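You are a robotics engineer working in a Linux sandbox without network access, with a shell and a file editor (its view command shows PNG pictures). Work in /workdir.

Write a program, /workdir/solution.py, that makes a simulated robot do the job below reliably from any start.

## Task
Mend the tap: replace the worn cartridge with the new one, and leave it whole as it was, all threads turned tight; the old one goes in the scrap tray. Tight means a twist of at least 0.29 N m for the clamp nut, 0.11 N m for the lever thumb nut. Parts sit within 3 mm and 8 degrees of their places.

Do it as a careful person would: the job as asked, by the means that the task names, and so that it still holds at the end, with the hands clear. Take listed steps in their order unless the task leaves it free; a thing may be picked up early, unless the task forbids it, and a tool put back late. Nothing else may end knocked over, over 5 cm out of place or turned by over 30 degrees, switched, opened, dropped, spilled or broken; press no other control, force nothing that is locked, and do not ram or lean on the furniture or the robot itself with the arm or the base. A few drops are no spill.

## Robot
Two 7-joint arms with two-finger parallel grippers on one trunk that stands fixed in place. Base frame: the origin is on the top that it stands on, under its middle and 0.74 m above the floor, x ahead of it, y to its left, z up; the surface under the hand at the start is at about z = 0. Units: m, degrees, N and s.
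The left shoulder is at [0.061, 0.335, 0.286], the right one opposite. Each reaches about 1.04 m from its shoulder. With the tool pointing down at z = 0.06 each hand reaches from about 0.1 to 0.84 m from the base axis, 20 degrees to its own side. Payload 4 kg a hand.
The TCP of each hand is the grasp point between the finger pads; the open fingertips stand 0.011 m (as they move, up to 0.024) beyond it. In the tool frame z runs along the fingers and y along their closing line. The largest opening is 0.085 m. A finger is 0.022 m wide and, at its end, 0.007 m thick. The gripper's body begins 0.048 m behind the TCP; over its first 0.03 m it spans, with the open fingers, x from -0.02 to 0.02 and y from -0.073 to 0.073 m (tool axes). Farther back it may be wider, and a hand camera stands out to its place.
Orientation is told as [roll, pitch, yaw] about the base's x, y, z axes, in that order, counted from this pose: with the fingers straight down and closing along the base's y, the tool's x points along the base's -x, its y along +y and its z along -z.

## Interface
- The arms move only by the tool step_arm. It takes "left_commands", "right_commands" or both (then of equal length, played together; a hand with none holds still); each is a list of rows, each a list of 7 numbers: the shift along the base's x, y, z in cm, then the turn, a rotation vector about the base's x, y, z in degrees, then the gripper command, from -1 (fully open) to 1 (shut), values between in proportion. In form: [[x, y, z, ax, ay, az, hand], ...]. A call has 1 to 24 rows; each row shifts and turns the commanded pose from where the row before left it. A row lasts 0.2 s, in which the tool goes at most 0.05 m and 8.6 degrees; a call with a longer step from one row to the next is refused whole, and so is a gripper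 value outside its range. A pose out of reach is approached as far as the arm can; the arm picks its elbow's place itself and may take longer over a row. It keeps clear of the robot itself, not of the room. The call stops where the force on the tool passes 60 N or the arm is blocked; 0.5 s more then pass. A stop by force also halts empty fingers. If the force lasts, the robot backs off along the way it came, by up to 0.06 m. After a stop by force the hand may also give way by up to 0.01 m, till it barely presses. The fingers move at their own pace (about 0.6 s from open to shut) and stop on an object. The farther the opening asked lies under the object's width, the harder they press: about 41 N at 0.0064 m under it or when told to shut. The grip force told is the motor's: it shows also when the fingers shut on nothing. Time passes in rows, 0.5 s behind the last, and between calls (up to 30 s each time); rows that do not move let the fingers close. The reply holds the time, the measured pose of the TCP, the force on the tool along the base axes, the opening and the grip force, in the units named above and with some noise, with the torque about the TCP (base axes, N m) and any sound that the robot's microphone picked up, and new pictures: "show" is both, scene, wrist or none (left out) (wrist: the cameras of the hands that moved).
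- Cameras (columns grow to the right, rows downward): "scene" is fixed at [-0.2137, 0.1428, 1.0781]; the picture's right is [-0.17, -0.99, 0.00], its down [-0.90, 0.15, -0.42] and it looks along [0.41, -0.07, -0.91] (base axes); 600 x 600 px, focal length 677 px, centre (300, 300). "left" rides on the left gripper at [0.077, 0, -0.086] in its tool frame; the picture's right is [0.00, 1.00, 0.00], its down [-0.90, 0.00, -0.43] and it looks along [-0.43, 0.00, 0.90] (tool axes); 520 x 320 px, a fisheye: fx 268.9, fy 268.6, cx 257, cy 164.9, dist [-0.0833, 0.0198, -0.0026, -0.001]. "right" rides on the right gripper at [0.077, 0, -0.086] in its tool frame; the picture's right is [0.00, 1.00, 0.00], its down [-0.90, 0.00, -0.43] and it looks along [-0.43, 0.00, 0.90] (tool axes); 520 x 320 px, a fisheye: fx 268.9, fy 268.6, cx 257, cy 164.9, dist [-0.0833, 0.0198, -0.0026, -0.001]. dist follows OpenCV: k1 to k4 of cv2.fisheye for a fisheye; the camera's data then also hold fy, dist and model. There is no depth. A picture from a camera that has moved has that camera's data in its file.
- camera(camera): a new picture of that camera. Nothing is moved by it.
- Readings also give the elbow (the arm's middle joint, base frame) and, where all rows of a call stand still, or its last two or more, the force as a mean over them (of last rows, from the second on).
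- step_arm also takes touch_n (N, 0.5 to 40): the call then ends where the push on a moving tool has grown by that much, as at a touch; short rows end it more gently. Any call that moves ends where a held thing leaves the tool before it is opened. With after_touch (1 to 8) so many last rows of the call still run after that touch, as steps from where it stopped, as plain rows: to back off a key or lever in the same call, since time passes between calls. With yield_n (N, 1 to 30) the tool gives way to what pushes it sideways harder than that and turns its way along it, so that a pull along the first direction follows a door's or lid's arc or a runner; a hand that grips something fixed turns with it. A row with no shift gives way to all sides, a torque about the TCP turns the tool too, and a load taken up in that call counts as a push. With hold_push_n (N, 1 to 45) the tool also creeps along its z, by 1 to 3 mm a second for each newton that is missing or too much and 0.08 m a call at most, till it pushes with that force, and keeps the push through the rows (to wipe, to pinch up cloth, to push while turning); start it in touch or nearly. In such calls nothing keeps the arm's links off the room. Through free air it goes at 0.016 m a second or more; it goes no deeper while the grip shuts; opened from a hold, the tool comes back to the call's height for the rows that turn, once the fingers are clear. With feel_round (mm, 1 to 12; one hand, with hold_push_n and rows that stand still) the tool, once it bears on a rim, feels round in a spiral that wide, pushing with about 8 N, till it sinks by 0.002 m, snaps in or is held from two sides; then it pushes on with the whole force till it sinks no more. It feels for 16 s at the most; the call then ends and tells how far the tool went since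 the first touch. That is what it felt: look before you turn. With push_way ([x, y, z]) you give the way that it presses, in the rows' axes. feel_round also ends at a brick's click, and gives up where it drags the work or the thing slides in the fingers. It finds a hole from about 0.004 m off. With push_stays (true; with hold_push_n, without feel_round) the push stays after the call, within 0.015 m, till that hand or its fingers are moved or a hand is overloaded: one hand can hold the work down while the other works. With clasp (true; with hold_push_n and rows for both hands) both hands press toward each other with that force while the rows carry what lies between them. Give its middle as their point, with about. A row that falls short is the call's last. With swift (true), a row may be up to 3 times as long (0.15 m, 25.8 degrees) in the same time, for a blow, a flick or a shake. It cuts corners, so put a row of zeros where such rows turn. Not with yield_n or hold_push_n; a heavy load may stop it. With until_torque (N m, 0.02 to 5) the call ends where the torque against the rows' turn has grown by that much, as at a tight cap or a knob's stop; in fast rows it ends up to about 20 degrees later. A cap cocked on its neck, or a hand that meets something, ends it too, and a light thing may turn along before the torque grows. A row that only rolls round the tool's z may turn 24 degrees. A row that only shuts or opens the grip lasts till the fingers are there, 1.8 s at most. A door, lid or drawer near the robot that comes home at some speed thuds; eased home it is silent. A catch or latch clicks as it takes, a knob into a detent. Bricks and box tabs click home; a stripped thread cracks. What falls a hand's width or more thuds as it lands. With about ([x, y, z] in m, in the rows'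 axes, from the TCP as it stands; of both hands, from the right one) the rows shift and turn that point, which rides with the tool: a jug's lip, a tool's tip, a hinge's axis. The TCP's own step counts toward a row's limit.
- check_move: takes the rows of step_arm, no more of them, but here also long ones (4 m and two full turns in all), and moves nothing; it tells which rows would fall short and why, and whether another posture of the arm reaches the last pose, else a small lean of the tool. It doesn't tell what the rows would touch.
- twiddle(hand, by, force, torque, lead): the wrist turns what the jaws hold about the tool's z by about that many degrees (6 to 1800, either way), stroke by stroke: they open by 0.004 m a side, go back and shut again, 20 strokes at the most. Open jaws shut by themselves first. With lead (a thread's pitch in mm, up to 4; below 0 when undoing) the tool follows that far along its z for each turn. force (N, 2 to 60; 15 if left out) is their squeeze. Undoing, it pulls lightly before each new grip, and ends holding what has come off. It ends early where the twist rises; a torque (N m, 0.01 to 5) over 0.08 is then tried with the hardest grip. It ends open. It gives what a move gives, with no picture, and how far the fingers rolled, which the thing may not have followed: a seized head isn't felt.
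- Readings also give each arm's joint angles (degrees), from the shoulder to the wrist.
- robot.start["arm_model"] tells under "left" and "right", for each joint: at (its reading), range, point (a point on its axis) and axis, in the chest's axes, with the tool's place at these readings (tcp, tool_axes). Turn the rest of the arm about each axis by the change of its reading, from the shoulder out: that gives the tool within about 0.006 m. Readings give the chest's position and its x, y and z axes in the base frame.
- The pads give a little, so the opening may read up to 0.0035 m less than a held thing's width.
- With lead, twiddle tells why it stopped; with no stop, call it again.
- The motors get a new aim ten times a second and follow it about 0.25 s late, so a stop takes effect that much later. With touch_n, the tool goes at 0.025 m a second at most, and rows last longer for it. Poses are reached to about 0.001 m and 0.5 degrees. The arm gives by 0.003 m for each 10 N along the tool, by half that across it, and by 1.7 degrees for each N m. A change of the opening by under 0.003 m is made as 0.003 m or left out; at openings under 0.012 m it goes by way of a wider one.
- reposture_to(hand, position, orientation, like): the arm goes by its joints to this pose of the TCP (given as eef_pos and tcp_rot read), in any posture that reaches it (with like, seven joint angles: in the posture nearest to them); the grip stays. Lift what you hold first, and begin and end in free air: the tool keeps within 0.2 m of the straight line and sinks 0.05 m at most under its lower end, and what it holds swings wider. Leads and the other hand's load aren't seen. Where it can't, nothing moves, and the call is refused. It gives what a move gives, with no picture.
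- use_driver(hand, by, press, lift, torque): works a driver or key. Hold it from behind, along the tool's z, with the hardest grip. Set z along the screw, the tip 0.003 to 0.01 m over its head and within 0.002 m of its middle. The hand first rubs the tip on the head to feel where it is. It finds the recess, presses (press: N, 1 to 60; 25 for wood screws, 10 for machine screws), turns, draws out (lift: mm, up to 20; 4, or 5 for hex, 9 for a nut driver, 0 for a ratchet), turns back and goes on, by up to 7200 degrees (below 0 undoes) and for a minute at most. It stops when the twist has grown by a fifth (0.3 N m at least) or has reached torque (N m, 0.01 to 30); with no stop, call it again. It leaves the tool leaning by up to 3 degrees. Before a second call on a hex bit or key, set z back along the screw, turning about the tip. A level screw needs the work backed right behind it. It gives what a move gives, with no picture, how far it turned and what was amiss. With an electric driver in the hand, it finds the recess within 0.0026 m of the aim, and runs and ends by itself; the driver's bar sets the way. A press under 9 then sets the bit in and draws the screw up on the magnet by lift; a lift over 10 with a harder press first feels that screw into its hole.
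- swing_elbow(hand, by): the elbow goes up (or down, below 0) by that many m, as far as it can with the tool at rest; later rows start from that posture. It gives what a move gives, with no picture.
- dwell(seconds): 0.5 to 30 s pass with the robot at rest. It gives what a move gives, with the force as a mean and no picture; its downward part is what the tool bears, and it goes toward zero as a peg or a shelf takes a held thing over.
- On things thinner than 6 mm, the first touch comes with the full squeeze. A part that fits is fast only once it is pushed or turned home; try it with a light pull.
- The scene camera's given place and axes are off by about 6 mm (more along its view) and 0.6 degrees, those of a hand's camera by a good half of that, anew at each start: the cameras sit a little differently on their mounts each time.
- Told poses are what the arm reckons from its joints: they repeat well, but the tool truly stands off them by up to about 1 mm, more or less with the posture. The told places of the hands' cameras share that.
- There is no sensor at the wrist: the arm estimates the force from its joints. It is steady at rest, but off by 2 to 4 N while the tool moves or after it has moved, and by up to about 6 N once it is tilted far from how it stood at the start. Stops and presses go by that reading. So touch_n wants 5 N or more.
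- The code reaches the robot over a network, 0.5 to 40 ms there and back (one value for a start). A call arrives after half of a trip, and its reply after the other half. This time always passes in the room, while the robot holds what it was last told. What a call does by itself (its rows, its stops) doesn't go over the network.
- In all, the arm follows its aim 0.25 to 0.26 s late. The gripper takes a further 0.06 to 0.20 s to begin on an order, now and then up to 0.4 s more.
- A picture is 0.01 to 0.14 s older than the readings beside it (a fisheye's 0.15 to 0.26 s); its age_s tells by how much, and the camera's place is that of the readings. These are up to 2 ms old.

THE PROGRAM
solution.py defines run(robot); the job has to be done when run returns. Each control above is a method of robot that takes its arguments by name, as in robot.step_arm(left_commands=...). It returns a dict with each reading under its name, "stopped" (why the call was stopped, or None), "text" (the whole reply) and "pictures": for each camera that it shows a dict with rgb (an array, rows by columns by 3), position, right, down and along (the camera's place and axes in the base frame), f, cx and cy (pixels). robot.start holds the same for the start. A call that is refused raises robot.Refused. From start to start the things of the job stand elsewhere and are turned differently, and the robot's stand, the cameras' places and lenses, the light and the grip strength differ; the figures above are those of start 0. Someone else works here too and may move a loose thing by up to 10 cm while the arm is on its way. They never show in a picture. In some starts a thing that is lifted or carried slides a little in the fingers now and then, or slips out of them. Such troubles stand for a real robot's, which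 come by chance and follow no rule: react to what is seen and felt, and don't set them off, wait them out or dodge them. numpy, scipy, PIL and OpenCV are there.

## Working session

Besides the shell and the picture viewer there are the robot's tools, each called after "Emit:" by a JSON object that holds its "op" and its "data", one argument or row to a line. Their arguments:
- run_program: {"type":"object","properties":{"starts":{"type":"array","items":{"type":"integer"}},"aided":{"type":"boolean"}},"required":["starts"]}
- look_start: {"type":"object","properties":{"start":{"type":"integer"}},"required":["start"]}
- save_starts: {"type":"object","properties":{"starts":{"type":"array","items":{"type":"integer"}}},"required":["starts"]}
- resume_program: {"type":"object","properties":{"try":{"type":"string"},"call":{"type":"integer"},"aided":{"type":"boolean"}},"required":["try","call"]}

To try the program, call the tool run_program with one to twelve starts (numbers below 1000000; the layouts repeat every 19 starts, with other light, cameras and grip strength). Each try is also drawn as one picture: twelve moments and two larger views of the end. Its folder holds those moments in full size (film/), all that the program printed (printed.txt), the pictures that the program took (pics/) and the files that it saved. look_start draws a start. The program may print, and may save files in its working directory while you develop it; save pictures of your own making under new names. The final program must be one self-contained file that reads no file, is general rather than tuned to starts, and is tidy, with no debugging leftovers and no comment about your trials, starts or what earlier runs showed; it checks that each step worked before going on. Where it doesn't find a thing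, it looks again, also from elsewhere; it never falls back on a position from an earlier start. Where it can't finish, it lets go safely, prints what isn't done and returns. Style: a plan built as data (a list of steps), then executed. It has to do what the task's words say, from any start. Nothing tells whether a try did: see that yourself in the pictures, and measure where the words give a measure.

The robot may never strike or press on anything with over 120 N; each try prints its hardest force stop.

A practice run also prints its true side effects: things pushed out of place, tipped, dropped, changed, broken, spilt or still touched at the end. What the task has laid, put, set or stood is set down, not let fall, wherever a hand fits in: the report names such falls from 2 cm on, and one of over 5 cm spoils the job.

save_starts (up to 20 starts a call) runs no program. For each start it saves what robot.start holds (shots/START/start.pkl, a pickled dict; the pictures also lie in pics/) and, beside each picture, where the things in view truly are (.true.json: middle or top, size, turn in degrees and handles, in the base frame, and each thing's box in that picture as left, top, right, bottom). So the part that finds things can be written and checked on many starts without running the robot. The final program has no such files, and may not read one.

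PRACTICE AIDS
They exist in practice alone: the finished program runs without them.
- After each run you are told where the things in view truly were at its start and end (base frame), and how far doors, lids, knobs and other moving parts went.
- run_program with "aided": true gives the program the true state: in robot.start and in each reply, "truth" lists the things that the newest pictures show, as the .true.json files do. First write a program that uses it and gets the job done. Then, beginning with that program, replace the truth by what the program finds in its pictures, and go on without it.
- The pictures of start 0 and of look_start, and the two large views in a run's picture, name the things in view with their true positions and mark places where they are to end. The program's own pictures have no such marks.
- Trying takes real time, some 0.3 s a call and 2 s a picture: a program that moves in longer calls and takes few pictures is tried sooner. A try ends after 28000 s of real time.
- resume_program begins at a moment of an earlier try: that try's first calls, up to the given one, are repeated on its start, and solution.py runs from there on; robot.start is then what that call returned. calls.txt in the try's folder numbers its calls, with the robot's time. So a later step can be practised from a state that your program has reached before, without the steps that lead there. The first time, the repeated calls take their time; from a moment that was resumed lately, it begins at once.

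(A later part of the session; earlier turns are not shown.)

View /workdir/dev/a.png

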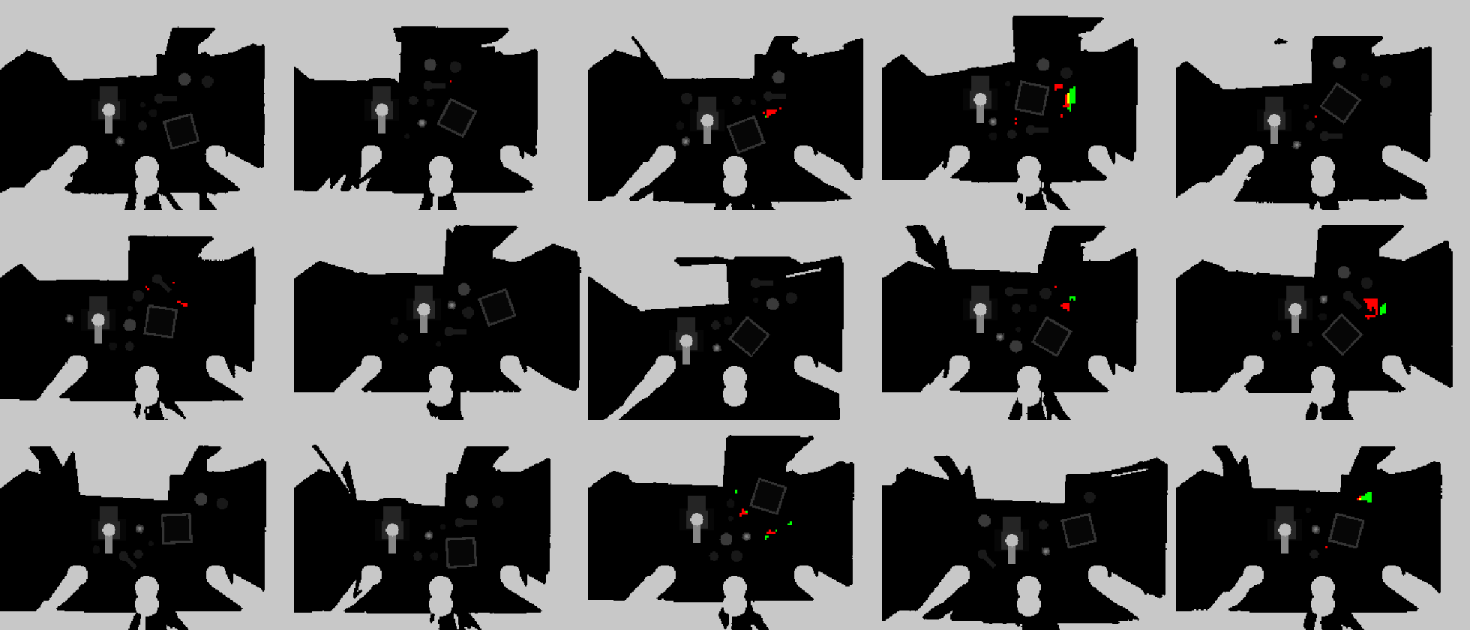

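```bash
cd /workdir && wc -l dev/main.py && sed -n 1,420p dev/main.py
```

```text
1361 dev/main.py
"""Mends a basin tap: strips it, scraps the worn cartridge, fits the new one and builds it up again.

The right hand does the work and finds everything with its own camera. The job is the list PLAN
at the end of this file. Lengths are in metres (shapes in millimetres) and angles in degrees.
"""
from collections import namedtuple
from copy import copy
from dataclasses import dataclass, replace
from itertools import product

import cv2
import numpy as np
from scipy.optimize import minimize
from scipy.spatial.transform import Rotation


class Setback(Exception):
    """Something did not work out; the step may be tried again."""


# ---------------------------------------------------------------- the things of the job

Pose = namedtuple("Pose", "foot yaw score form", defaults=(0.0, 1.0, None))
Thread = namedtuple("Thread", "pitch turns snug tight")


def turn(yaw):
    return Rotation.from_euler("z", yaw, degrees=True).as_matrix()


def nearest(angle, aim, period=360):
    """The angle, shifted by whole periods to lie nearest to the aim."""
    return aim + (angle - aim + period / 2) % period - period / 2


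def cylinder(colour, width, low, high, top_width=None, at=(0, 0)):
    angles = np.linspace(0, 2 * np.pi, 40, endpoint=False)
    circle = np.c_[np.cos(angles), np.sin(angles), 0 * angles] / 2
    rims = [circle * width + (*at, low), circle * (top_width or width) + (*at, high)]
    return colour, np.vstack(rims) / 1000


def box(colour, xs, ys, zs):
    return colour, np.array([(x, y, z) for x in xs for y in ys for z in zs]) / 1000


def corners(solid, pose):
    return solid[1] @ turn(pose.yaw).T + pose.foot


def radius(shape):
    return max(np.hypot(*points.T[:2]).max() for _, points in shape)


def cartridge(colour, neck):
    return [cylinder(colour, 35, 0, 33), box(colour, (-21, 21), (-2, 2), (26, 31)),
            cylinder(neck, 24, 33, 59), box("brass", (-4.5, 4.5), (-4.5, 4.5), (59, 77)),
            cylinder("brass", 6, 77, 89)]


@dataclass(eq=False)
class Thing:
    """A shape is a list of convex solids, drawn in order. The colour None stands for any."""
    name: str
    shape: list
    period: float = 0           # the turn after which it looks the same; 0 if it is round
    slender: bool = False       # whether its heading shows in its outline


@dataclass(eq=False)
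class Part(Thing):
    width: float = 0            # between the pads
    height: float = 0
    tips: float = 0             # height of the fingertips above its foot when it is held
    waist: float = 0            # height of the middle of where the pads touch it
    facing: float = 180         # the hand's yaw less its own in the best grip, if it is slender
    skew: float = 90            # how far the hand may be turned from that if room is short
    bore: float = 0             # radius of a rim that shows on one of its two faces only
    seat: float = 0             # height of its foot on the tap
    seat_yaw: float = 0         # its heading on the tap
    stand_off: float = 0        # how far above its seat it rests before it is fastened
    probe: float = None         # opening at which the fingertips land on its top
    thread: Thread = None
    snaps: bool = False
    after: "Part" = None        # of a fallen form: the form that a quarter turn leads to


CAP = Part("cap", [cylinder(None, 37, 0, 14), cylinder("grey", 36, 14, 17, 33)],
           width=0.037, height=0.017, tips=0.002, waist=0.008, bore=0.0105, seat=0.173,
           stand_off=0.001, probe=0.012, snaps=True)
THUMB_NUT = Part("thumb nut", [cylinder("brass", 19.5, 0, 11), cylinder(None, 5.5, 11, 11)],
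                 width=0.020, height=0.011, tips=0.003, waist=0.0055, bore=0.004, seat=0.172,
                 stand_off=0.003, probe=0.012,
                 thread=Thread(pitch=0.0008, turns=4, snug=0.18, tight=0.17))
LEVER = Part("lever", [cylinder(None, 40, 0, 18), box(None, (-79, 0), (-10, 10), (10, 18)),
                       cylinder("grey", 39.5, 18, 18), box("grey", (-77, 0), (-9, 9), (18, 18)),
                       box(None, (-4.7, 4.7), (-4.7, 4.7), (18, 18))],
             period=360, slender=True, width=0.040, height=0.018, tips=0.003, waist=0.005, skew=40,
             seat=0.154)
DOME = Part("dome", [cylinder(None, 55, 0, 30), cylinder("grey", 52.5, 32.5, 39, 34),
                     cylinder(None, 25, 39, 39)],
            width=0.055, height=0.039, tips=0.012, waist=0.019, bore=0.0125, seat=0.112,
            stand_off=0.002, probe=0.031, snaps=True)
RING = Part("stop ring", [cylinder("red", 33.5, 0, 10), cylinder(None, 26, 10, 10)],
            width=0.034, height=0.010, tips=0.0015, waist=0.005, seat=0.135)
CLAMP_NUT = Part("clamp nut", [cylinder("brass", 49.5, 0, 16), cylinder(None, 26, 16, 16)],
                 width=0.050, height=0.016, tips=0.003, waist=0.008, bore=0.0215, seat=0.119,
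                 stand_off=0.0045, probe=0.036,
                 thread=Thread(pitch=0.0015, turns=3, snug=0.3, tight=0.55))
WORN, NEW = (Part(name, shape, period=180, width=0.024, height=0.089, tips=0.042, waist=0.05,
                  seat=0.095, seat_yaw=90, probe=0.0)
             for name, shape in (("worn cartridge", cartridge("brass", "brass")),
                                 ("new cartridge", cartridge("green", "grey"))))
STACK = [CLAMP_NUT, RING, DOME, LEVER, THUMB_NUT, CAP]      # from the cartridge upward


def on_side(part, solids, period=180, skew=90):
    """The form of a part that lies on its side: these solids with their axis along x."""
    rim = radius(solids)
    shape = [(colour, (points - (0, 0, part.waist))[:, ::-1] + (0, 0, rim))
             for colour, points in solids]
    return replace(part, shape=shape, period=period, slender=True, height=2 * rim,
                   tips=rim - 0.007, waist=rim, skew=skew, after=part)


def on_edge(part, colour):
    """The same for a part like a wheel. Chrome mirrors the table on all but its crest."""
    width, height = 1000 * part.width - 0.5, 1000 * part.height
    if colour != "grey":
        return on_side(part, [cylinder(colour, width, 0, height)])
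    crest = box(colour, [0.33 * width], (-0.375 * width, 0.375 * width), (0, height))
    return on_side(part, [cylinder(None, width, 0, height), crest])


def wheel_forms(part, colour, **changes):
    """The forms of a round part that has fallen on its edge or upside down."""
    side = on_edge(part, colour)
    return [side, replace(part, waist=part.height - part.waist, after=side, **changes)]


def lever_forms():
    """On the rim of its hub, its foot toward +y and its arm either way; and upside down."""
    sides = [replace(LEVER, width=0.018, height=0.04, tips=0.012, waist=0.02, skew=30, after=LEVER,
                     shape=[box(None, (-20, 20), (-9, 9), (0, 40)),
                            box("grey", (-15, 15), (-9, 9), [33]),
                            box("grey", (19 * way, 78 * way), (-6, -1.5), (14, 25))])
             for way in (-1, 1)]
    shape = [box(None, (-79, 0), (-10, 10), (0, 8)), box("grey", (-77, -20), (-9, 9), [8])]
    return [*sides, replace(LEVER, shape=shape + LEVER.shape[::2], tips=0.009, waist=0.013,
                            facing=90, skew=90, after=sides[0])]


FALLEN = {
    CAP: wheel_forms(CAP, "grey"),
    THUMB_NUT: wheel_forms(THUMB_NUT, "brass"),
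    LEVER: lever_forms(),
    DOME: wheel_forms(DOME, "grey", shape=[cylinder(None, 55, 9, 39), cylinder("grey", 54, 39, 39),
                                           cylinder(None, 25, 2, 2)]),
    RING: [on_edge(RING, "red")],
    CLAMP_NUT: wheel_forms(CLAMP_NUT, "brass"),
    **{part: [on_side(part, part.shape[:1] + part.shape[2:], period=360, skew=10)]
       for part in (WORN, NEW)}}
UPSIDE_DOWN = {part: forms[-1] for part, forms in FALLEN.items() if len(forms) > 1}
RED_DOT = box(None, range(-73, -60), range(-8, 9), [18])    # where it may be on the lever's top

BODY = Thing("tap body", [box("grey", (-50, 50), (-80, 80), (0, 5)),
                          box(None, (45, 112), (-42, 42), (12, 25)),
                          box("grey", (-42, 42), (-48, 48), (5, 27)),
                          cylinder(None, 56, 27, 126), box(None, (-111, 0), (-15, 15), (65, 90))])
TAP = Thing("tap", BODY.shape + [(None, points + (0, 0, part.seat))
                                 for part in STACK for _, points in part.shape],
            period=360, slender=True)
TRAY = Thing("scrap tray", [box("red", (-69, 69), (-69, 69), (0, 4))]
             + [box("red", *sides, (0, 35)) for wall in ((-69, -63), (63, 69))
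                for sides in ((wall, (-69, 69)), ((-69, 69), wall))], period=90, slender=True)
PLATE, TRAY_FLOOR = 0.005, 0.004
TRAY_PLAY = 0.036               # how far from the tray's middle a cartridge may stand

# ---------------------------------------------------------------- the robot's build

SHOULDER = np.array([0.06, -0.33, 0.286])
UPPER_ARM, FOREARM, WRIST_BEHIND = 0.4208, 0.3143, 0.3095
WRIST_RANGE = (0.243, 0.734)    # the wrist's distance from the shoulder
FULL_OPENING = 0.085
CAMERA_PLACE = np.array([0.077, 0, -0.0865])
CAMERA_AXES = np.array([[0, 1, 0], [-0.9028, 0, -0.4302], [-0.4302, 0, 0.9028]])
TRUNK = [cylinder(None, 110, 0, 500), cylinder(None, 110, 0, 500, at=(-80, 0)),
         cylinder(None, 94, 0, 500, at=(60, 330)), cylinder(None, 94, 0, 500, at=(60, -330))]


def tool_axes(yaw, lean=0, roll=0):
    """A positive lean tips the fingers toward the camera's side."""
    return Rotation.from_euler("xyz", [roll, lean, yaw], degrees=True).as_matrix() * (-1, 1, -1)


def tip_length(opening):
    """How far the fingertips stand beyond the TCP."""
    return np.sqrt(0.0571 ** 2 - (opening / 2 - 0.0055) ** 2) - 0.0325


def hand_discs(opening):
    """The hand's underside as discs: x, y, z in the tool frame, and radius."""
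    finger = [(0.006, opening / 2 + 0.0035, tip_length(opening), 0.006),
              (0.008, opening / 2 + 0.018, -0.012, 0.011),
              (0.006, 0.048 + 0.13 * opening, -0.03, 0.014)]
    body = [(0, 0, -0.075, 0.045), (0.082, 0, -0.075, 0.022), (0.055, 0, -0.09, 0.012),
            (0.055, 0.025, -0.135, 0.025), (0.055, -0.025, -0.135, 0.025), (0, 0, -0.2, 0.05),
            (0, 0, -0.3, 0.05)]
    return np.array(body + [(i * x, j * y, z, r) for x, y, z, r in finger
                            for i in (-1, 1) for j in (-1, 1)])


def easy_yaw(points):
    """The yaw at which the right wrist is not twisted."""
    away = np.asarray(points)[..., :2] - SHOULDER[:2]
    return np.degrees(np.arctan2(away[..., 1], away[..., 0])) - 180


def wrist(points, yaw, lean):
    return points - WRIST_BEHIND * tool_axes(yaw, lean)[:, 2]


def wrist_bend(points, yaw, lean):
    """How clearly the hand points below the line of the forearm. Near 0 the wrist may flip."""
    x, y, z = np.moveaxis(wrist(points, yaw, lean) - SHOULDER, -1, 0)
    span = np.clip(np.sqrt(x * x + y * y + z * z), *WRIST_RANGE)
    slope = (np.arccos((FOREARM ** 2 + span ** 2 - UPPER_ARM ** 2) / (2 * FOREARM * span))
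             - np.arctan2(z, np.hypot(x, y)))
    fingers = tool_axes(yaw, lean)[:, 2]
    level = complex(*fingers[:2]) * np.exp(-1j * np.arctan2(y, x))
    return -fingers[2] * np.cos(slope) - level.real * np.sin(slope) - 0.25 * np.abs(level.imag)


def reach_margin(points, yaw, lean):
    """How far inside the right arm's reach these poses lie; a degree of twist counts as a mm."""
    span = np.linalg.norm(wrist(points, yaw, lean) - SHOULDER, axis=-1)
    twist = (150 - np.abs(yaw - easy_yaw(points))) / 1000
    return np.min([span - WRIST_RANGE[0], WRIST_RANGE[1] - span, twist,
                   wrist_bend(points, yaw, lean) / 4 - 0.015], axis=0)


def grip_point(part, feet, yaw=0, lean=0):
    """Where the TCP is when it holds a part that stands with its foot there."""
    tips = feet + np.array([0, 0, part.tips + 0.011 * abs(np.sin(np.radians(lean)))])
    return tips - tip_length(part.width) * tool_axes(yaw, lean)[:, 2]


def quarter_turn(form, foot, yaw, leans):
    """Where the TCP is before and after it turns a fallen part over, going from lean to lean.

    The pads sit as deep on the part as the table lets them at either end of the turn.
    """
    before, after = (tool_axes(yaw, lean) for lean in leans)
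    ahead = np.sign(leans[0]) * tool_axes(yaw)[:, 0]
    sin, cos = np.abs(before[2, [0, 2]])
    depth, half_pad = 0.006, 0.011
    floor = form.tips if form is UPSIDE_DOWN[LEVER] else 0.0015
    up = max(floor + depth * cos + half_pad * sin - form.waist, 0)
    back = max(depth * sin + half_pad * cos - form.after.waist - 0.002, -0.003)
    offset = (depth - tip_length(form.width)) * before[:, 2] - back * ahead + (0, 0, up)
    return (at_height(foot, form.waist) + offset,
            at_height(foot, form.after.waist) + after @ before.T @ offset)


def at_height(points, height):
    return np.asarray(points)[..., :3] * (1, 1, 0) + (0, 0, height)


# ---------------------------------------------------------------- seeing

GOOD_MATCH = 0.45


def ramp(values, low, high):
    return np.clip((values - low) / (high - low), 0, 1)


def sample(image, pixels):
    return cv2.remap(image, pixels, None, cv2.INTER_LINEAR)


def fill(image, points, value):
    cv2.fillConvexPoly(image, cv2.convexHull(np.int32(np.round(points * 16))), value, shift=4)


def distance_to(mask):
    return cv2.distanceTransform(np.uint8(~mask), cv2.DIST_L2, 5)


def edge_field(image, blur):
    """Squared slopes at their doubled angle, so that the sign of an edge does not count."""
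    image = cv2.GaussianBlur(np.float32(image), (0, 0), blur)
    gx, gy = (np.atleast_3d(cv2.Sobel(image, cv2.CV_32F, *way)) / 8 for way in ((1, 0), (0, 1)))
    return np.dstack([(gx * gx - gy * gy).sum(2), (2 * gx * gy).sum(2)])


def fisheye(picture, points):
    """The pixels of points given in the camera's own frame."""
    x, y, z = np.moveaxis(points, -1, 0)
    off = np.hypot(x, y) + 1e-12
    angle = np.arctan2(off, z)
    scale = angle * np.polyval([*picture["dist"][::-1], 1], angle ** 2) / off
    return np.float32(np.stack([x * scale * picture["f"] + picture["cx"],
                                y * scale * picture["fy"] + picture["cy"]], -1))


def tool_pixels(picture, mount, points):
    return fisheye(picture, (points - mount[:3]) @ (turn(mount[3]) @ CAMERA_AXES).T)


def find_mount(pictures):
    """The camera's true place and roll on the hand, from the outline of the open fingertips."""
    image = np.float32(np.mean([picture["rgb"] for picture in pictures], axis=0))
    x, y, z = 0.0094, FULL_OPENING / 2 - 0.0006, tip_length(FULL_OPENING) - 0.0016
    outline = [(x, y + 0.006, z), (x, y, z), (-x, y, z), (-x, y, z - 0.034)]
    edges = np.array([np.linspace(a, b, 14)[2:-2] for a, b in zip(outline, outline[1:])])
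    edges = np.vstack([edges, edges * (1, -1, 1)])

    def blandness(mount, gap):
        pixels = tool_pixels(pictures[0], mount, edges)
        along = pixels[:, -1:] - pixels[:, :1]
        across = np.float32(gap * along[..., ::-1] * (1, -1)
                            / np.linalg.norm(along, axis=-1, keepdims=True))
        step = sample(image, pixels + across) - sample(image, pixels - across)
        return -np.linalg.norm(step, axis=-1).mean()

    shifts = np.arange(-6, 7) * 0.0015
    mount = min((np.r_[CAMERA_PLACE + (a, b, c), 0] for a in shifts for b in shifts for c in shifts),
                key=lambda guess: blandness(guess, 2.5))
    simplex = np.vstack([np.zeros(4), np.diag([0.001, 0.001, 0.001, 0.25])])
    for gap in (2, 1, 1):
        mount = minimize(blandness, mount, args=(gap,), method="Nelder-Mead",
                         options={"initial_simplex": mount + simplex}).x
    return mount


Shot = namedtuple("Shot", "picture point axes opening")


class View:
    """A picture of the hand's camera, as maps of the colours that stand out from the table's."""

    def __init__(self, shot, mount):
        self.picture = picture = shot.picture
        self.origin = shot.point + shot.axes @ mount[:3]
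        self.axes = turn(mount[3]) @ [picture["right"], picture["down"], picture["along"]]
        self.clear = self.unhidden(mount, shot.opening)
        rgb = np.float32(picture["rgb"])
        self.shades = np.log(rgb + 25)
        logs = np.log(cv2.GaussianBlur(rgb, (0, 0), 0.7) + 10)
        u, v = logs[..., 0] - logs[..., 1], logs[..., 2] - logs[..., 1]
        middle = np.s_[20:200, 60:-60]
        cold = (v - u)[middle]
        table = (cold >= np.median(cold)) & (np.abs(u + v)[middle] < 0.3)
        if table.any():
            u, v = u - np.median(u[middle][table]), v - np.median(v[middle][table])
        red, green = ramp(u + v, 0.25, 0.8), ramp(-u, 0.1, 0.4)
        brass = ramp(-v, 0.25, 0.55) * ramp(u, 0, 0.2) * (1 - red)
        plain = (1 - red) * (1 - brass) * (1 - green)
        grey = ramp(u - v, 0.08, 0.28) * plain
        self.colours = {"red": red, "green": green, "brass": brass, "grey": grey}
        self.bare = cv2.erode(cv2.medianBlur(plain - grey, 3) * self.clear, np.ones((5, 5)))

    def unhidden(self, mount, opening):
        """1 where the picture shows the room, 0 on the fingers and outside the lens's circle."""
        picture, gap, tip = self.picture, opening / 2, tip_length(opening)
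        clear = np.zeros(picture["rgb"].shape[:2], np.float32)
        cv2.circle(clear, (round(picture["cx"]), round(picture["cy"])), 250, 1, -1)
        pad = box(None, (-11, 11), (-1, 8), (-38, 0))[1] + (0, gap, tip)
        link = np.vstack([box(None, (-12, 12), (4, 20), (-36, -32))[1] + (0, gap, tip),
                          box(None, (-19, 19), (10, 72), (-62, -58))[1]])
        for solid in (pad, link):
            for side in (-1, 1):
                fill(clear, tool_pixels(picture, mount, solid * (1, side, 1)), 0)
        return clear

    def pixels(self, points):
        return fisheye(self.picture, (points - self.origin) @ self.axes.T)

    def shows(self, points):
        return sample(self.clear, self.pixels(points[None])).any()

    def masked(self, relief, lowest):
        """This view without whatever stands on the relief and is higher than that."""
        picture, view = self.picture, copy(self)
        lens = np.array([[picture["f"], 0, picture["cx"]], [0, picture["fy"], picture["cy"]], [0, 0, 1]])
        pixels = np.float32(np.dstack(np.indices(self.clear.shape)[::-1]))
        flat = cv2.fisheye.undistortPoints(pixels.reshape(1, -1, 2), lens, np.array(picture["dist"]))
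        rays = np.dstack([flat.reshape(pixels.shape), np.ones(self.clear.shape)]) @ self.axes
        rays /= np.maximum(-rays[..., 2:], 0.01)
        for height in np.geomspace(lowest, self.origin[2], 40):
            points = self.origin + rays * (self.origin[2] - height)
            view.clear = view.clear * (relief.look_up(relief.heights, points) < height)
        return view

    def grain(self, point):
        """The size of a pixel at that point."""
        return np.linalg.norm(point - self.origin) / self.picture["f"]

    def outlines(self, shape, pose, level):
        """The solids as the camera sees them against a level plane, counted from the foot."""
        rays = [corners(solid, pose) - self.origin for solid in shape]
        return [(self.origin + ray * (level - self.origin[2]) / ray[:, 2:] - pose.foot)[:, :2]
                for ray in rays]

    def match(self, shape, pose, turns, reach, step):
        """The pose nearby at which the shape's colours and edges agree best with the picture."""
        names = [None] + sorted({colour for colour, _ in shape if colour})
        coloured = [solid for solid in shape if solid[0]]
        middle = pose.foot + (0, 0, np.vstack([points for _, points in coloured])[:, 2].mean())
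        poses = [Pose(pose.foot, pose.yaw + angle) for angle in turns]
        halo = np.clip(radius(shape) / 15, 0.004, 0.01)
        extent = max(np.abs(np.vstack(self.outlines(coloured, p, middle[2]))).max() for p in poses)
        half, slack = int((extent + halo) / step) + 2, int(reach / step)
        ticks = np.arange(-half - slack, half + slack + 1) * step
        offsets = np.dstack(np.meshgrid(ticks, ticks, [0]))
        pixels = self.pixels(middle + offsets)
        clear = sample(self.clear, pixels)
        coarseness = self.grain(middle) / step
        edges = edge_field(sample(self.shades, pixels), coarseness / 2)
```

```bash
cd /workdir && sed -n 420,900p dev/main.py
```

```text
        edges = edge_field(sample(self.shades, pixels), coarseness / 2)
        steepness = np.sqrt(np.linalg.norm(edges, axis=2, keepdims=True)) + 1e-9
        seen = [sample(self.colours[name], pixels) for name in names[1:]]
        seen = np.dstack(seen + [edges / (steepness * (steepness + 0.04 / coarseness))])
        seen = np.float32(seen * clear[..., None])
        feet = pose.foot + offsets[half:-half, half:-half]
        best = pose._replace(score=0)
        for trial in poses:
            labels = np.zeros((2 * half + 1, 2 * half + 1), np.uint8)
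            for (colour, _), outline in zip(shape, self.outlines(shape, trial, middle[2])):
                fill(labels, outline / step + half, names.index(colour) + 1)
            wanted = self.template(labels, len(names), halo / step)
            scores = sum(cv2.matchTemplate(seen[..., i], wanted[..., i], cv2.TM_CCORR)
                         for i in range(seen.shape[2])) / 2
            if scores.max() > best.score:
                where = np.unravel_index(scores.argmax(), scores.shape)
                best = Pose(feet[where], trial.yaw, scores.max())
        return best

    @staticmethod
    def template(labels, count, halo):
        """Weights that reward each colour inside its outline, not around it, and its edges."""
        masks = [labels == label for label in range(2, count + 1)]
        rims = [(distance_to(mask) < halo) & ~mask & (labels != 1) for mask in masks]
        areas = [mask - rim * mask.sum() / max(1, rim.sum()) for mask, rim in zip(masks, rims)]
        edges = edge_field(np.dstack(masks), 1)
        return np.float32(np.dstack([np.dstack(areas) / max(1, np.sum(masks)),
                                     edges / (np.linalg.norm(edges, axis=2).sum() + 1e-9)]))

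    def refine(self, thing, pose, reach=0.008):
        """The pose of a thing that is known to within that reach and a few degrees."""
        grain = self.grain(pose.foot)
        turns = np.arange(-4, 5) * 2 if thing.slender else np.zeros(1)
        pose = self.match(thing.shape, pose, turns, reach, grain)
        return self.match(thing.shape, pose, turns / 4, 2 * grain, grain / 3)._replace(form=thing)

    def read_lugs(self, part, pose):
        """The pose of a standing cartridge, whose heading shows from straight above only."""
        pose = self.match(part.shape, pose, np.arange(0, 180, 3), 0.005, 0.0004)
        return self.match(part.shape, pose, np.arange(-6, 7) / 2, 0.001, 0.00025)

    def faces_up(self, part, pose):
        """Tells from straight above whether a part that lies flat shows its top."""
        pose = self.refine(part, pose)
        if part is LEVER:
            return sample(self.colours["red"], self.pixels(corners(RED_DOT, pose)[None])).max() > 0.3
        rims = np.array([corners(cylinder(None, 2000 * part.bore * scale, 0, 0), pose)
                         for scale in (0.89, 1.11)]) + (0, 0, part.height)
        inner, outer = sample(self.shades, self.pixels(rims)).mean(axis=2)
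        step = np.median(np.abs(outer - inner))
        return step > 0.5 if part is DOME else step < 0.2

    def scan(self, thing, centre, reach):
        """The best pose of a thing on the table anywhere within reach of a centre."""
        tile = 0.1
        ticks = np.arange(-round(reach / tile), round(reach / tile) + 1) * tile
        turns = np.arange(0, thing.period, 10) if thing.slender else [0]
        rough = []
        for foot in (at_height(centre, 0) + (x, y, 0) for x in ticks for y in ticks):
            if self.shows(foot + box(None, (-40, 0, 40), (-40, 0, 40), [0])[1]):
                step = max(self.grain(foot), radius(thing.shape) / 30)
                rough.append(self.match(thing.shape, Pose(foot), turns, 0.55 * tile, step))
        rough.sort(key=lambda pose: -pose.score)
        fine = [self.refine(thing, pose) for pose in rough[:4] if pose.score > GOOD_MATCH / 4]
        return best_of(fine)


def best_of(poses):
    return max(poses, key=lambda pose: pose.score, default=Pose(np.zeros(3), score=0))


class Relief:
    """A map of the heights on the table."""
    STEP = 0.005
    CORNER = np.array([-0.2, -0.7])
    SIZE = (200, 280)
    TALL = 0.5

    def __init__(self, heights):
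        self.heights = heights
        self.gaps = {}

    @classmethod
    def cells(cls):
        return np.dstack([np.moveaxis(np.indices(cls.SIZE), 0, -1) * cls.STEP + cls.CORNER,
                          np.zeros(cls.SIZE)])

    @classmethod
    def flat(cls):
        return cls(np.zeros(cls.SIZE, np.float32))

    @classmethod
    def surveyed(cls, views, poses):
        """Tall wherever no view shows the bare table and none of the known things is near."""
        bare = np.max([sample(view.bare, view.pixels(cls.cells())) for view in views], axis=0) > 0.5
        known = cls.flat().with_things(poses)
        ground = cls(np.float32(cls.TALL * ((distance_to(bare) > 1) & (known.gap_map(0) > 0.04))))
        return ground.with_things({Thing("trunk", TRUNK): Pose(np.zeros(3))})

    def with_things(self, poses):
        heights = self.heights.copy()
        for thing, pose in poses.items():
            for points in (corners(solid, pose) for solid in (pose.form or thing).shape):
                layer = np.zeros_like(heights)
                fill(layer, (points[:, :2] - self.CORNER)[:, ::-1] / self.STEP, points[:, 2].max())
                heights = np.maximum(heights, layer)
        return Relief(heights)

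    def look_up(self, layer, points):
        index = np.clip(np.int32(np.round((points[..., :2] - self.CORNER) / self.STEP)),
                        0, np.array(self.SIZE) - 1)
        return layer[index[..., 0], index[..., 1]]

    def gap_map(self, height):
        height = round(height / self.STEP) * self.STEP
        if height not in self.gaps:
            self.gaps[height] = distance_to(self.heights > height + 1e-4) * self.STEP
        return self.gaps[height]

    def gap(self, points, height):
        """How far the points are from the nearest thing that is higher than that."""
        return self.look_up(self.gap_map(height), points)

    def clearance(self, points, yaw, lean, opening):
        """The gap around a hand that comes straight down to these points, all of one height."""
        gaps = []
        for *place, size in hand_discs(opening):
            discs = points + tool_axes(yaw, lean) @ place
            low = discs[..., 2].min() - size * abs(np.sin(np.radians(lean))) - 0.005
            gaps.append(self.gap(discs, max(low, 0.005)) - size)
        return np.min(gaps, axis=0)

    def sight(self, points, yaw, lean):
        """The gap around the camera's line of sight to what lies between the fingers there."""
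        line = np.linspace(CAMERA_PLACE, (0.025, 0, 0.02), 6)[1:-1] @ tool_axes(yaw, lean).T
        return np.min([self.gap(points + place, (points + place)[..., 2].min()) for place in line],
                      axis=0)


# ---------------------------------------------------------------- moving

def steps_between(start, end, pace, spin):
    """Even steps, each a shift in cm and a turn, between two poses: x, y, z, yaw, lean, roll."""
    change = end - start
    count = int(max(np.linalg.norm(change[:3]) / pace, np.linalg.norm(change[3:]) / spin)) + 1
    axes = [tool_axes(*angles) for angles in np.linspace(start[3:], end[3:], count + 1)]
    return [np.r_[100 * change[:3] / count, Rotation.from_matrix(b @ a.T).as_rotvec(degrees=True)]
            for a, b in zip(axes, axes[1:])]


class Arm:
    """One arm. It keeps the pose that it was told: a point, and yaw, lean and roll."""
    MOST_ROWS = 24

    def __init__(self, robot, side):
        self.robot, self.side, self.reply = robot, side, robot.start
        self.opening = FULL_OPENING
        self.gripped = 0        # the width of what the fingers hold
        self.snapped = False
        self.resync()

    def read(self, name):
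        return np.array(self.reply[f"{self.side}_{name}"], float)

    @property
    def height(self):
        return self.read("eef_pos")[2]

    @property
    def pose(self):
        return np.r_[self.point, self.yaw, self.lean, self.roll]

    def resync(self):
        self.point = self.read("eef_pos")
        self.roll, self.lean, yaw = self.read("tcp_rot")
        self.yaw = nearest(yaw, easy_yaw(self.point) + self.read("joint angles")[6])

    def call(self, control, **arguments):
        """Runs a control of the robot and tells why it stopped early, if it did."""
        self.reply = getattr(self.robot, control)(**arguments)
        text = self.reply["text"]
        self.snapped |= "snap" in text
        return self.reply["stopped"] or ("out of reach" if "out of reach" in text else "")

    def commands(self, steps):
        hand = 1 - 2 * self.opening / FULL_OPENING
        return {f"{self.side}_commands": [[float(value) for value in (*step, hand)] for step in steps]}

    def can_follow(self, *poses):
        """Asks the robot whether the way through these poses is in reach."""
        if any(wrist_bend(pose[:3], *pose[3:5]) < 0 for pose in np.linspace(*poses[:2], 8)[1:]):
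            return False
        steps = [step for start, end in zip((self.pose, *poses), poses)
                 for step in steps_between(start, end, pace=0.3, spin=30)]
        return "short" not in self.robot.check_move(**self.commands(steps))["text"]

    def play(self, steps, **options):
        """Runs rows of a shift and a turn each, and makes sure that what is held is still there."""
        stop = self.call("step_arm", **self.commands(steps), **options)
        if "left the tool" in stop:
            self.call("dwell", seconds=1.5)
        width = self.read("opening")
        if self.gripped and abs(width - self.gripped) > 0.004:
            self.gripped = width if width > 0.004 else 0
            self.resync()
            raise Setback("the part slipped in the fingers")
        return stop

    def rest(self, rows, **options):
        stop = self.play(np.zeros((rows, 6)), **options)
        self.resync()
        return stop

    def move(self, point=None, yaw=None, lean=None, pace=0.04, spin=8, **guard):
        """Goes straight to a pose. Tells whether it got there; only a guard may stop it."""
        point = self.point if point is None else np.array(point, float)
        angles = (self.yaw if yaw is None else yaw, self.lean if lean is None else lean, 0)
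        for _ in range(3):
            steps, stop = steps_between(self.pose, np.r_[point, angles], pace, spin), ""
            while steps and not stop:
                stop, steps = self.play(steps[:self.MOST_ROWS], **guard), steps[self.MOST_ROWS:]
            if not stop:
                self.point, (self.yaw, self.lean, self.roll) = point, angles
                return True
            self.resync()
            if "the amount asked" in stop:
                return False
            if "left the tool" not in stop and "out of reach" not in stop:
                break
        raise Setback(f"the arm was stopped ({stop})")

    def move_to_height(self, height, **options):
        return self.move(at_height(self.point, height), **options)

    def lower(self, height, pace=0.002):
        """Goes gently down to a height, or until something bears the tool. Tells the height."""
        while self.point[2] > height + 1e-4:
            start = self.point[2]
            drop = min(start - height, self.MOST_ROWS * pace)
            count = min(int(drop / pace) + 1, self.MOST_ROWS)
            stop = self.play([(0, 0, -100 * drop / count, 0, 0, 0)] * count, touch_n=6)
            self.point = at_height(self.point, self.height if stop else start - drop)
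            if stop and start - self.height < 0.001:
                break
        return self.height

    def open(self, opening):
        self.gripped, self.opening = 0, min(opening, FULL_OPENING)
        self.play(np.zeros((1, 6)))

    def grip(self, width, any_way=False):
        """Shuts the fingers on a thing of that width, unless it may lie any way between them."""
        self.open(0)
        opening = self.read("opening")
        fits = opening > 0.004 if any_way else abs(opening - width) < 0.004
        if not fits or self.read("grasp_force") < 15:
            self.open(width + 0.02)
            raise Setback("the fingers did not close on the part")
        self.gripped = opening

    def raise_elbow(self):
        """Brings the elbow back over the arm's line if it has swung out toward the wall."""
        line = easy_yaw(wrist(self.point, self.yaw, self.lean))
        if (turn(-line) @ (self.read("elbow") - SHOULDER))[1] > 0.06:
            self.call("swing_elbow", hand=self.side, by=0.25)
            self.resync()

    def glide(self, point, yaw, lean):
        """Goes to a pose; a change of lean is made in stages, with an eye on the elbow."""
        stages = int(abs(lean - self.lean) / 20) + 1
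        for *point, yaw, lean in np.linspace(self.pose[:5], np.r_[point, yaw, lean], stages + 1)[1:]:
            if wrist(point, yaw, lean)[1] < wrist(self.point, self.yaw, self.lean)[1] - 0.05:
                self.raise_elbow()
            self.move(point, yaw, lean)

    def shoot(self):
        """Takes a picture once the arm has settled."""
        self.rest(3, show="wrist")
        return Shot(self.reply["pictures"][self.side], self.point,
                    tool_axes(self.yaw, self.lean, self.roll), self.read("opening"))


# ---------------------------------------------------------------- the job

TRIES = 8
TRAVEL = 0.25                   # the TCP's height between places
STROKE = (-265, -75)            # the yaws between which the wrist turns a nut
WORK_YAW = -90
PARKING_YAWS = (-90, -135, -180, -225)
ALL_YAWS = range(-330, 0, 15)
TURNING_LEANS = (50, -40)       # the leans between which the hand gives a part a quarter turn
WALL_SIDE = 0.58                # the wrist goes no farther right of the tap: the elbow needs room
IN_FRONT = 0.14                 # parts are put down ahead of this line, clear of the trunk
SEATED = 0.0025                 # how far above its place a part may read and still be home
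LEFT_REST = (0.25, 0.68, 0.40)
LOOKOUTS = [((0.33, 0.0, 0.42), -90), ((0.36, -0.2, 0.40), -180), ((0.30, 0.15, 0.42), -180),
            ((0.26, 0.18, 0.36), -265), ((0.22, 0.08, 0.38), -130), ((0.42, -0.1, 0.36), -265)]


Option = namedtuple("Option", "merit point yaw lean foot", defaults=(0, None))


class Job:
    def __init__(self, robot):
        self.robot = robot
        self.arm = None
        self.mount = None
        self.ground = Relief.flat()
        self.poses = {}         # where each thing was last seen or put
        self.mounted = {WORN, *STACK}
        self.doubtful = set()   # the parts that may have fallen over
        self.held = None
        self.held_yaw = 0       # the hand's yaw less that of the held part

    # Finding things

    def look(self):
        return View(self.arm.shoot(), self.mount)

    def form(self, part):
        return self.poses[part].form or part

    def relief(self, without=None):
        return self.ground.with_things({thing: pose for thing, pose in self.poses.items()
                                        if thing is not without})

    def scan(self, view, thing, centre=(0.3, 0.05, 0), reach=0.4):
        """Searches a view for a thing, leaving out what is known to be something else."""
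        relief = self.relief(without=thing)
        chrome = thing in (CAP, LEVER, DOME)        # these look like the tap's base plate
        view = view.masked(relief, (PLATE + TRAY_FLOOR) / 2 if chrome else PLATE + 0.001)
        forms = [thing, *FALLEN[thing]] if thing in self.doubtful else [thing]
        pose = best_of([view.scan(form, centre, reach) for form in forms])
        floor = relief.look_up(relief.heights, pose.foot)
        if pose.score and 0 < floor < 0.01:
            pose = view.refine(pose.form, pose._replace(foot=at_height(pose.foot, floor)))
        return pose

    def search(self, thing, views=()):
        """Finds a thing in the views at hand, or else from one lookout after the other."""
        pose = best_of([self.scan(view, thing) for view in views])
        for point, yaw in reversed(LOOKOUTS):
            if pose.score > GOOD_MATCH:
                break
            self.go_to_lookout(point, yaw)
            pose = self.scan(self.look(), thing)
        if pose.score <= GOOD_MATCH:
            raise Setback(f"the {thing.name} is not to be seen")
        self.note(thing, pose)

    def note(self, thing, pose):
        """Keeps a new pose; a round part is taken to have kept its heading."""
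        if not (pose.form or thing).period and thing in self.poses:
            pose = pose._replace(yaw=self.poses[thing].yaw)
        self.poses[thing] = pose

    def sightings(self, part):
        """What looks most like a loose part: from above its last place, then from the lookouts."""
        hand = self.choose_hand(part)
        if hand:
            self.travel(hand.point, hand.yaw, hand.lean)
            yield self.scan(self.look(), part, self.poses[part].foot, 0.2)
        self.doubtful.add(part)
        for point, yaw in reversed(LOOKOUTS):
            self.go_to_lookout(point, yaw)
            yield self.scan(self.look(), part)

    def locate(self, part):
        """Finds a loose part. Tells whether it could also be made out just how it lies."""
        for pose in self.sightings(part):
            if pose.score > GOOD_MATCH:
                self.note(part, pose)
                if part is not NEW and part not in self.doubtful:
                    return True
                if not self.hover(part):
                    return False
                if self.examine(part):
                    return True
        self.poses[part] = self.seat_pose(part)     # the one place left; a grip there will tell
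        self.lift_off(part)
        self.park()
        return False

    def hover(self, part):
        """Brings the camera straight above a part. Tells whether that could be done."""
        form, relief, options = self.form(part), self.relief(), []
        outline = np.vstack([corners(solid, self.poses[part]) for solid in form.shape])
        middle = (outline.min(axis=0) + outline.max(axis=0)) / 2
        aim = self.mount[:3] - (np.ptp(outline[:, :2], axis=0).max() / 4, 0, 0)
        for yaw, above in product(easy_yaw(middle) + np.arange(-120, 121, 10), (0.07, 0.11, 0.15)):
            point = at_height(middle - tool_axes(yaw) @ aim, form.height + above)
            margin = min(relief.clearance(point, yaw, 0, self.arm.opening),
                         self.reach(point, yaw, 0), 0.025)
            if margin > 0.005:
                options.append(Option(margin - abs(yaw - self.arm.yaw) / 1e5 - above / 10, point, yaw))
        best = self.best_in_reach(options)
        if best:
            self.travel(best.point, best.yaw)
            self.arm.move(best.point)
        return bool(best)

    def examine(self, part):
        """Sees from straight above how a part lies. Tells whether it is there at all."""
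        view, pose = self.look(), self.poses[part]
        if part in self.doubtful:
            pose = self.scan(view, part, pose.foot, 0)
            if part in UPSIDE_DOWN and pose.form in (part, UPSIDE_DOWN[part]):
                pose = view.refine(part if view.faces_up(part, pose) else UPSIDE_DOWN[part], pose)
        if pose.form is NEW:
            pose = view.read_lugs(part, pose)
        if pose.score <= GOOD_MATCH:
            return False
        self.note(part, pose)
        if self.form(part) is part:
            self.doubtful.discard(part)
        return True

    # Choosing places and ways

    def reach(self, points, yaw, lean, up_to=TRAVEL):
        """The reach to spare at these points and above them."""
        aside = self.poses[BODY].foot[1] - wrist(points, yaw, lean)[..., 1]
        return np.min([reach_margin(points, yaw, lean), WALL_SIDE - aside,
                       reach_margin(at_height(points, up_to), yaw, lean)], axis=0)

    def margin(self, relief, part, feet, yaw, lean, up_to=TRAVEL):
        """The room for the hand, and the reach to spare, when it holds a part at these places."""
        points = grip_point(part, feet, yaw, lean)
        room = np.minimum(relief.clearance(points, yaw, lean, part.width + 0.02),
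                          relief.sight(points, yaw, lean) + 0.004)
        return room, self.reach(points, yaw, lean, up_to)

    def best_in_reach(self, options, leans=()):
        """The best option to which the robot can go up, across and down, and lean so there."""
        risen = np.r_[at_height(self.arm.point, max(self.arm.point[2], TRAVEL)), self.arm.pose[3:]]
        options = sorted(options, key=lambda option: -option.merit)
        for _ in range(100):
            if not options:
                break
            best = options[0]
            way = [np.r_[at_height(best.point, TRAVEL), best.yaw, best.lean, 0]]
            way += [np.r_[best.point, best.yaw, lean, 0] for lean in (best.lean, *leans)]
            if self.arm.can_follow(risen, *way):
                return best
            options = [other for other in options if (other.yaw, other.lean) != (best.yaw, best.lean)
                       or np.abs(other.point - best.point).max() > 0.025]
        return None

    def choose_hand(self, part, failed=()):
        """How a loose part is best taken, if possible not at a yaw that has failed."""
        pose, form, relief, options = self.poses[part], self.form(part), self.relief(without=part), []
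        easy = easy_yaw(pose.foot)
        usual = pose.yaw + (form.facing if form.slender else WORK_YAW - self.poses[BODY].yaw)
        usual = easy if form in (WORN, NEW) else nearest(usual, easy)
        for lean, twist in product(range(0, 61, 12), range(-270, 271, 10)):
            yaw, askew = usual + twist, abs(nearest(twist, 0, 180))
            if askew <= form.skew:
                room, reach = self.margin(relief, form, pose.foot, yaw, lean)
                merit = (min(room, 0.015) + 2 * min(room, 0) + min(reach, 0.01) - lean / 1000
                         - abs(twist) / 50000 - 0.004 * sum(abs(yaw - old) < 35 for old in failed)
                         - 0.025 * bool(form.after and form.period and askew))
                if reach > 0.005 and room > -0.01:
                    options.append(Option(merit, grip_point(form, pose.foot, yaw, lean), yaw, lean))
        return self.best_in_reach(options)

    def choose_spot(self, part, leans=()):
        """A roomy place near the tap to put the held part down, and to lean the hand so there."""
        form, relief, lean, options = self.form(part), self.relief(without=part), self.arm.lean, []
        feet = Relief.cells()[::2, ::2]
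        feet = feet[feet[..., 0] > IN_FRONT]
        for yaw in ALL_YAWS if leans or lean > 3 else PARKING_YAWS:
            room, reach = np.min([self.margin(relief, form, feet, yaw, each) for each in {0, lean}]
                                 + [self.margin(relief, form, feet, yaw, each, up_to=0.08)
                                    for each in leans], axis=0)
            outline = [corner for solid in form.shape if solid[0]
                       for corner in corners(solid, Pose(0, yaw - self.held_yaw))]
            space = np.min([relief.gap(feet + corner, 0) for corner in outline], axis=0)
            spare = np.min([room + 0.02, space, reach / 2], axis=0)
            costs = (np.linalg.norm(feet - self.poses[BODY].foot, axis=1) + abs(yaw - WORK_YAW) / 1500
                     + 20 * np.maximum(0.04 - spare, 0) + 4 * np.maximum(0.07 - spare, 0))
            points = grip_point(form, feet, yaw, lean)
```

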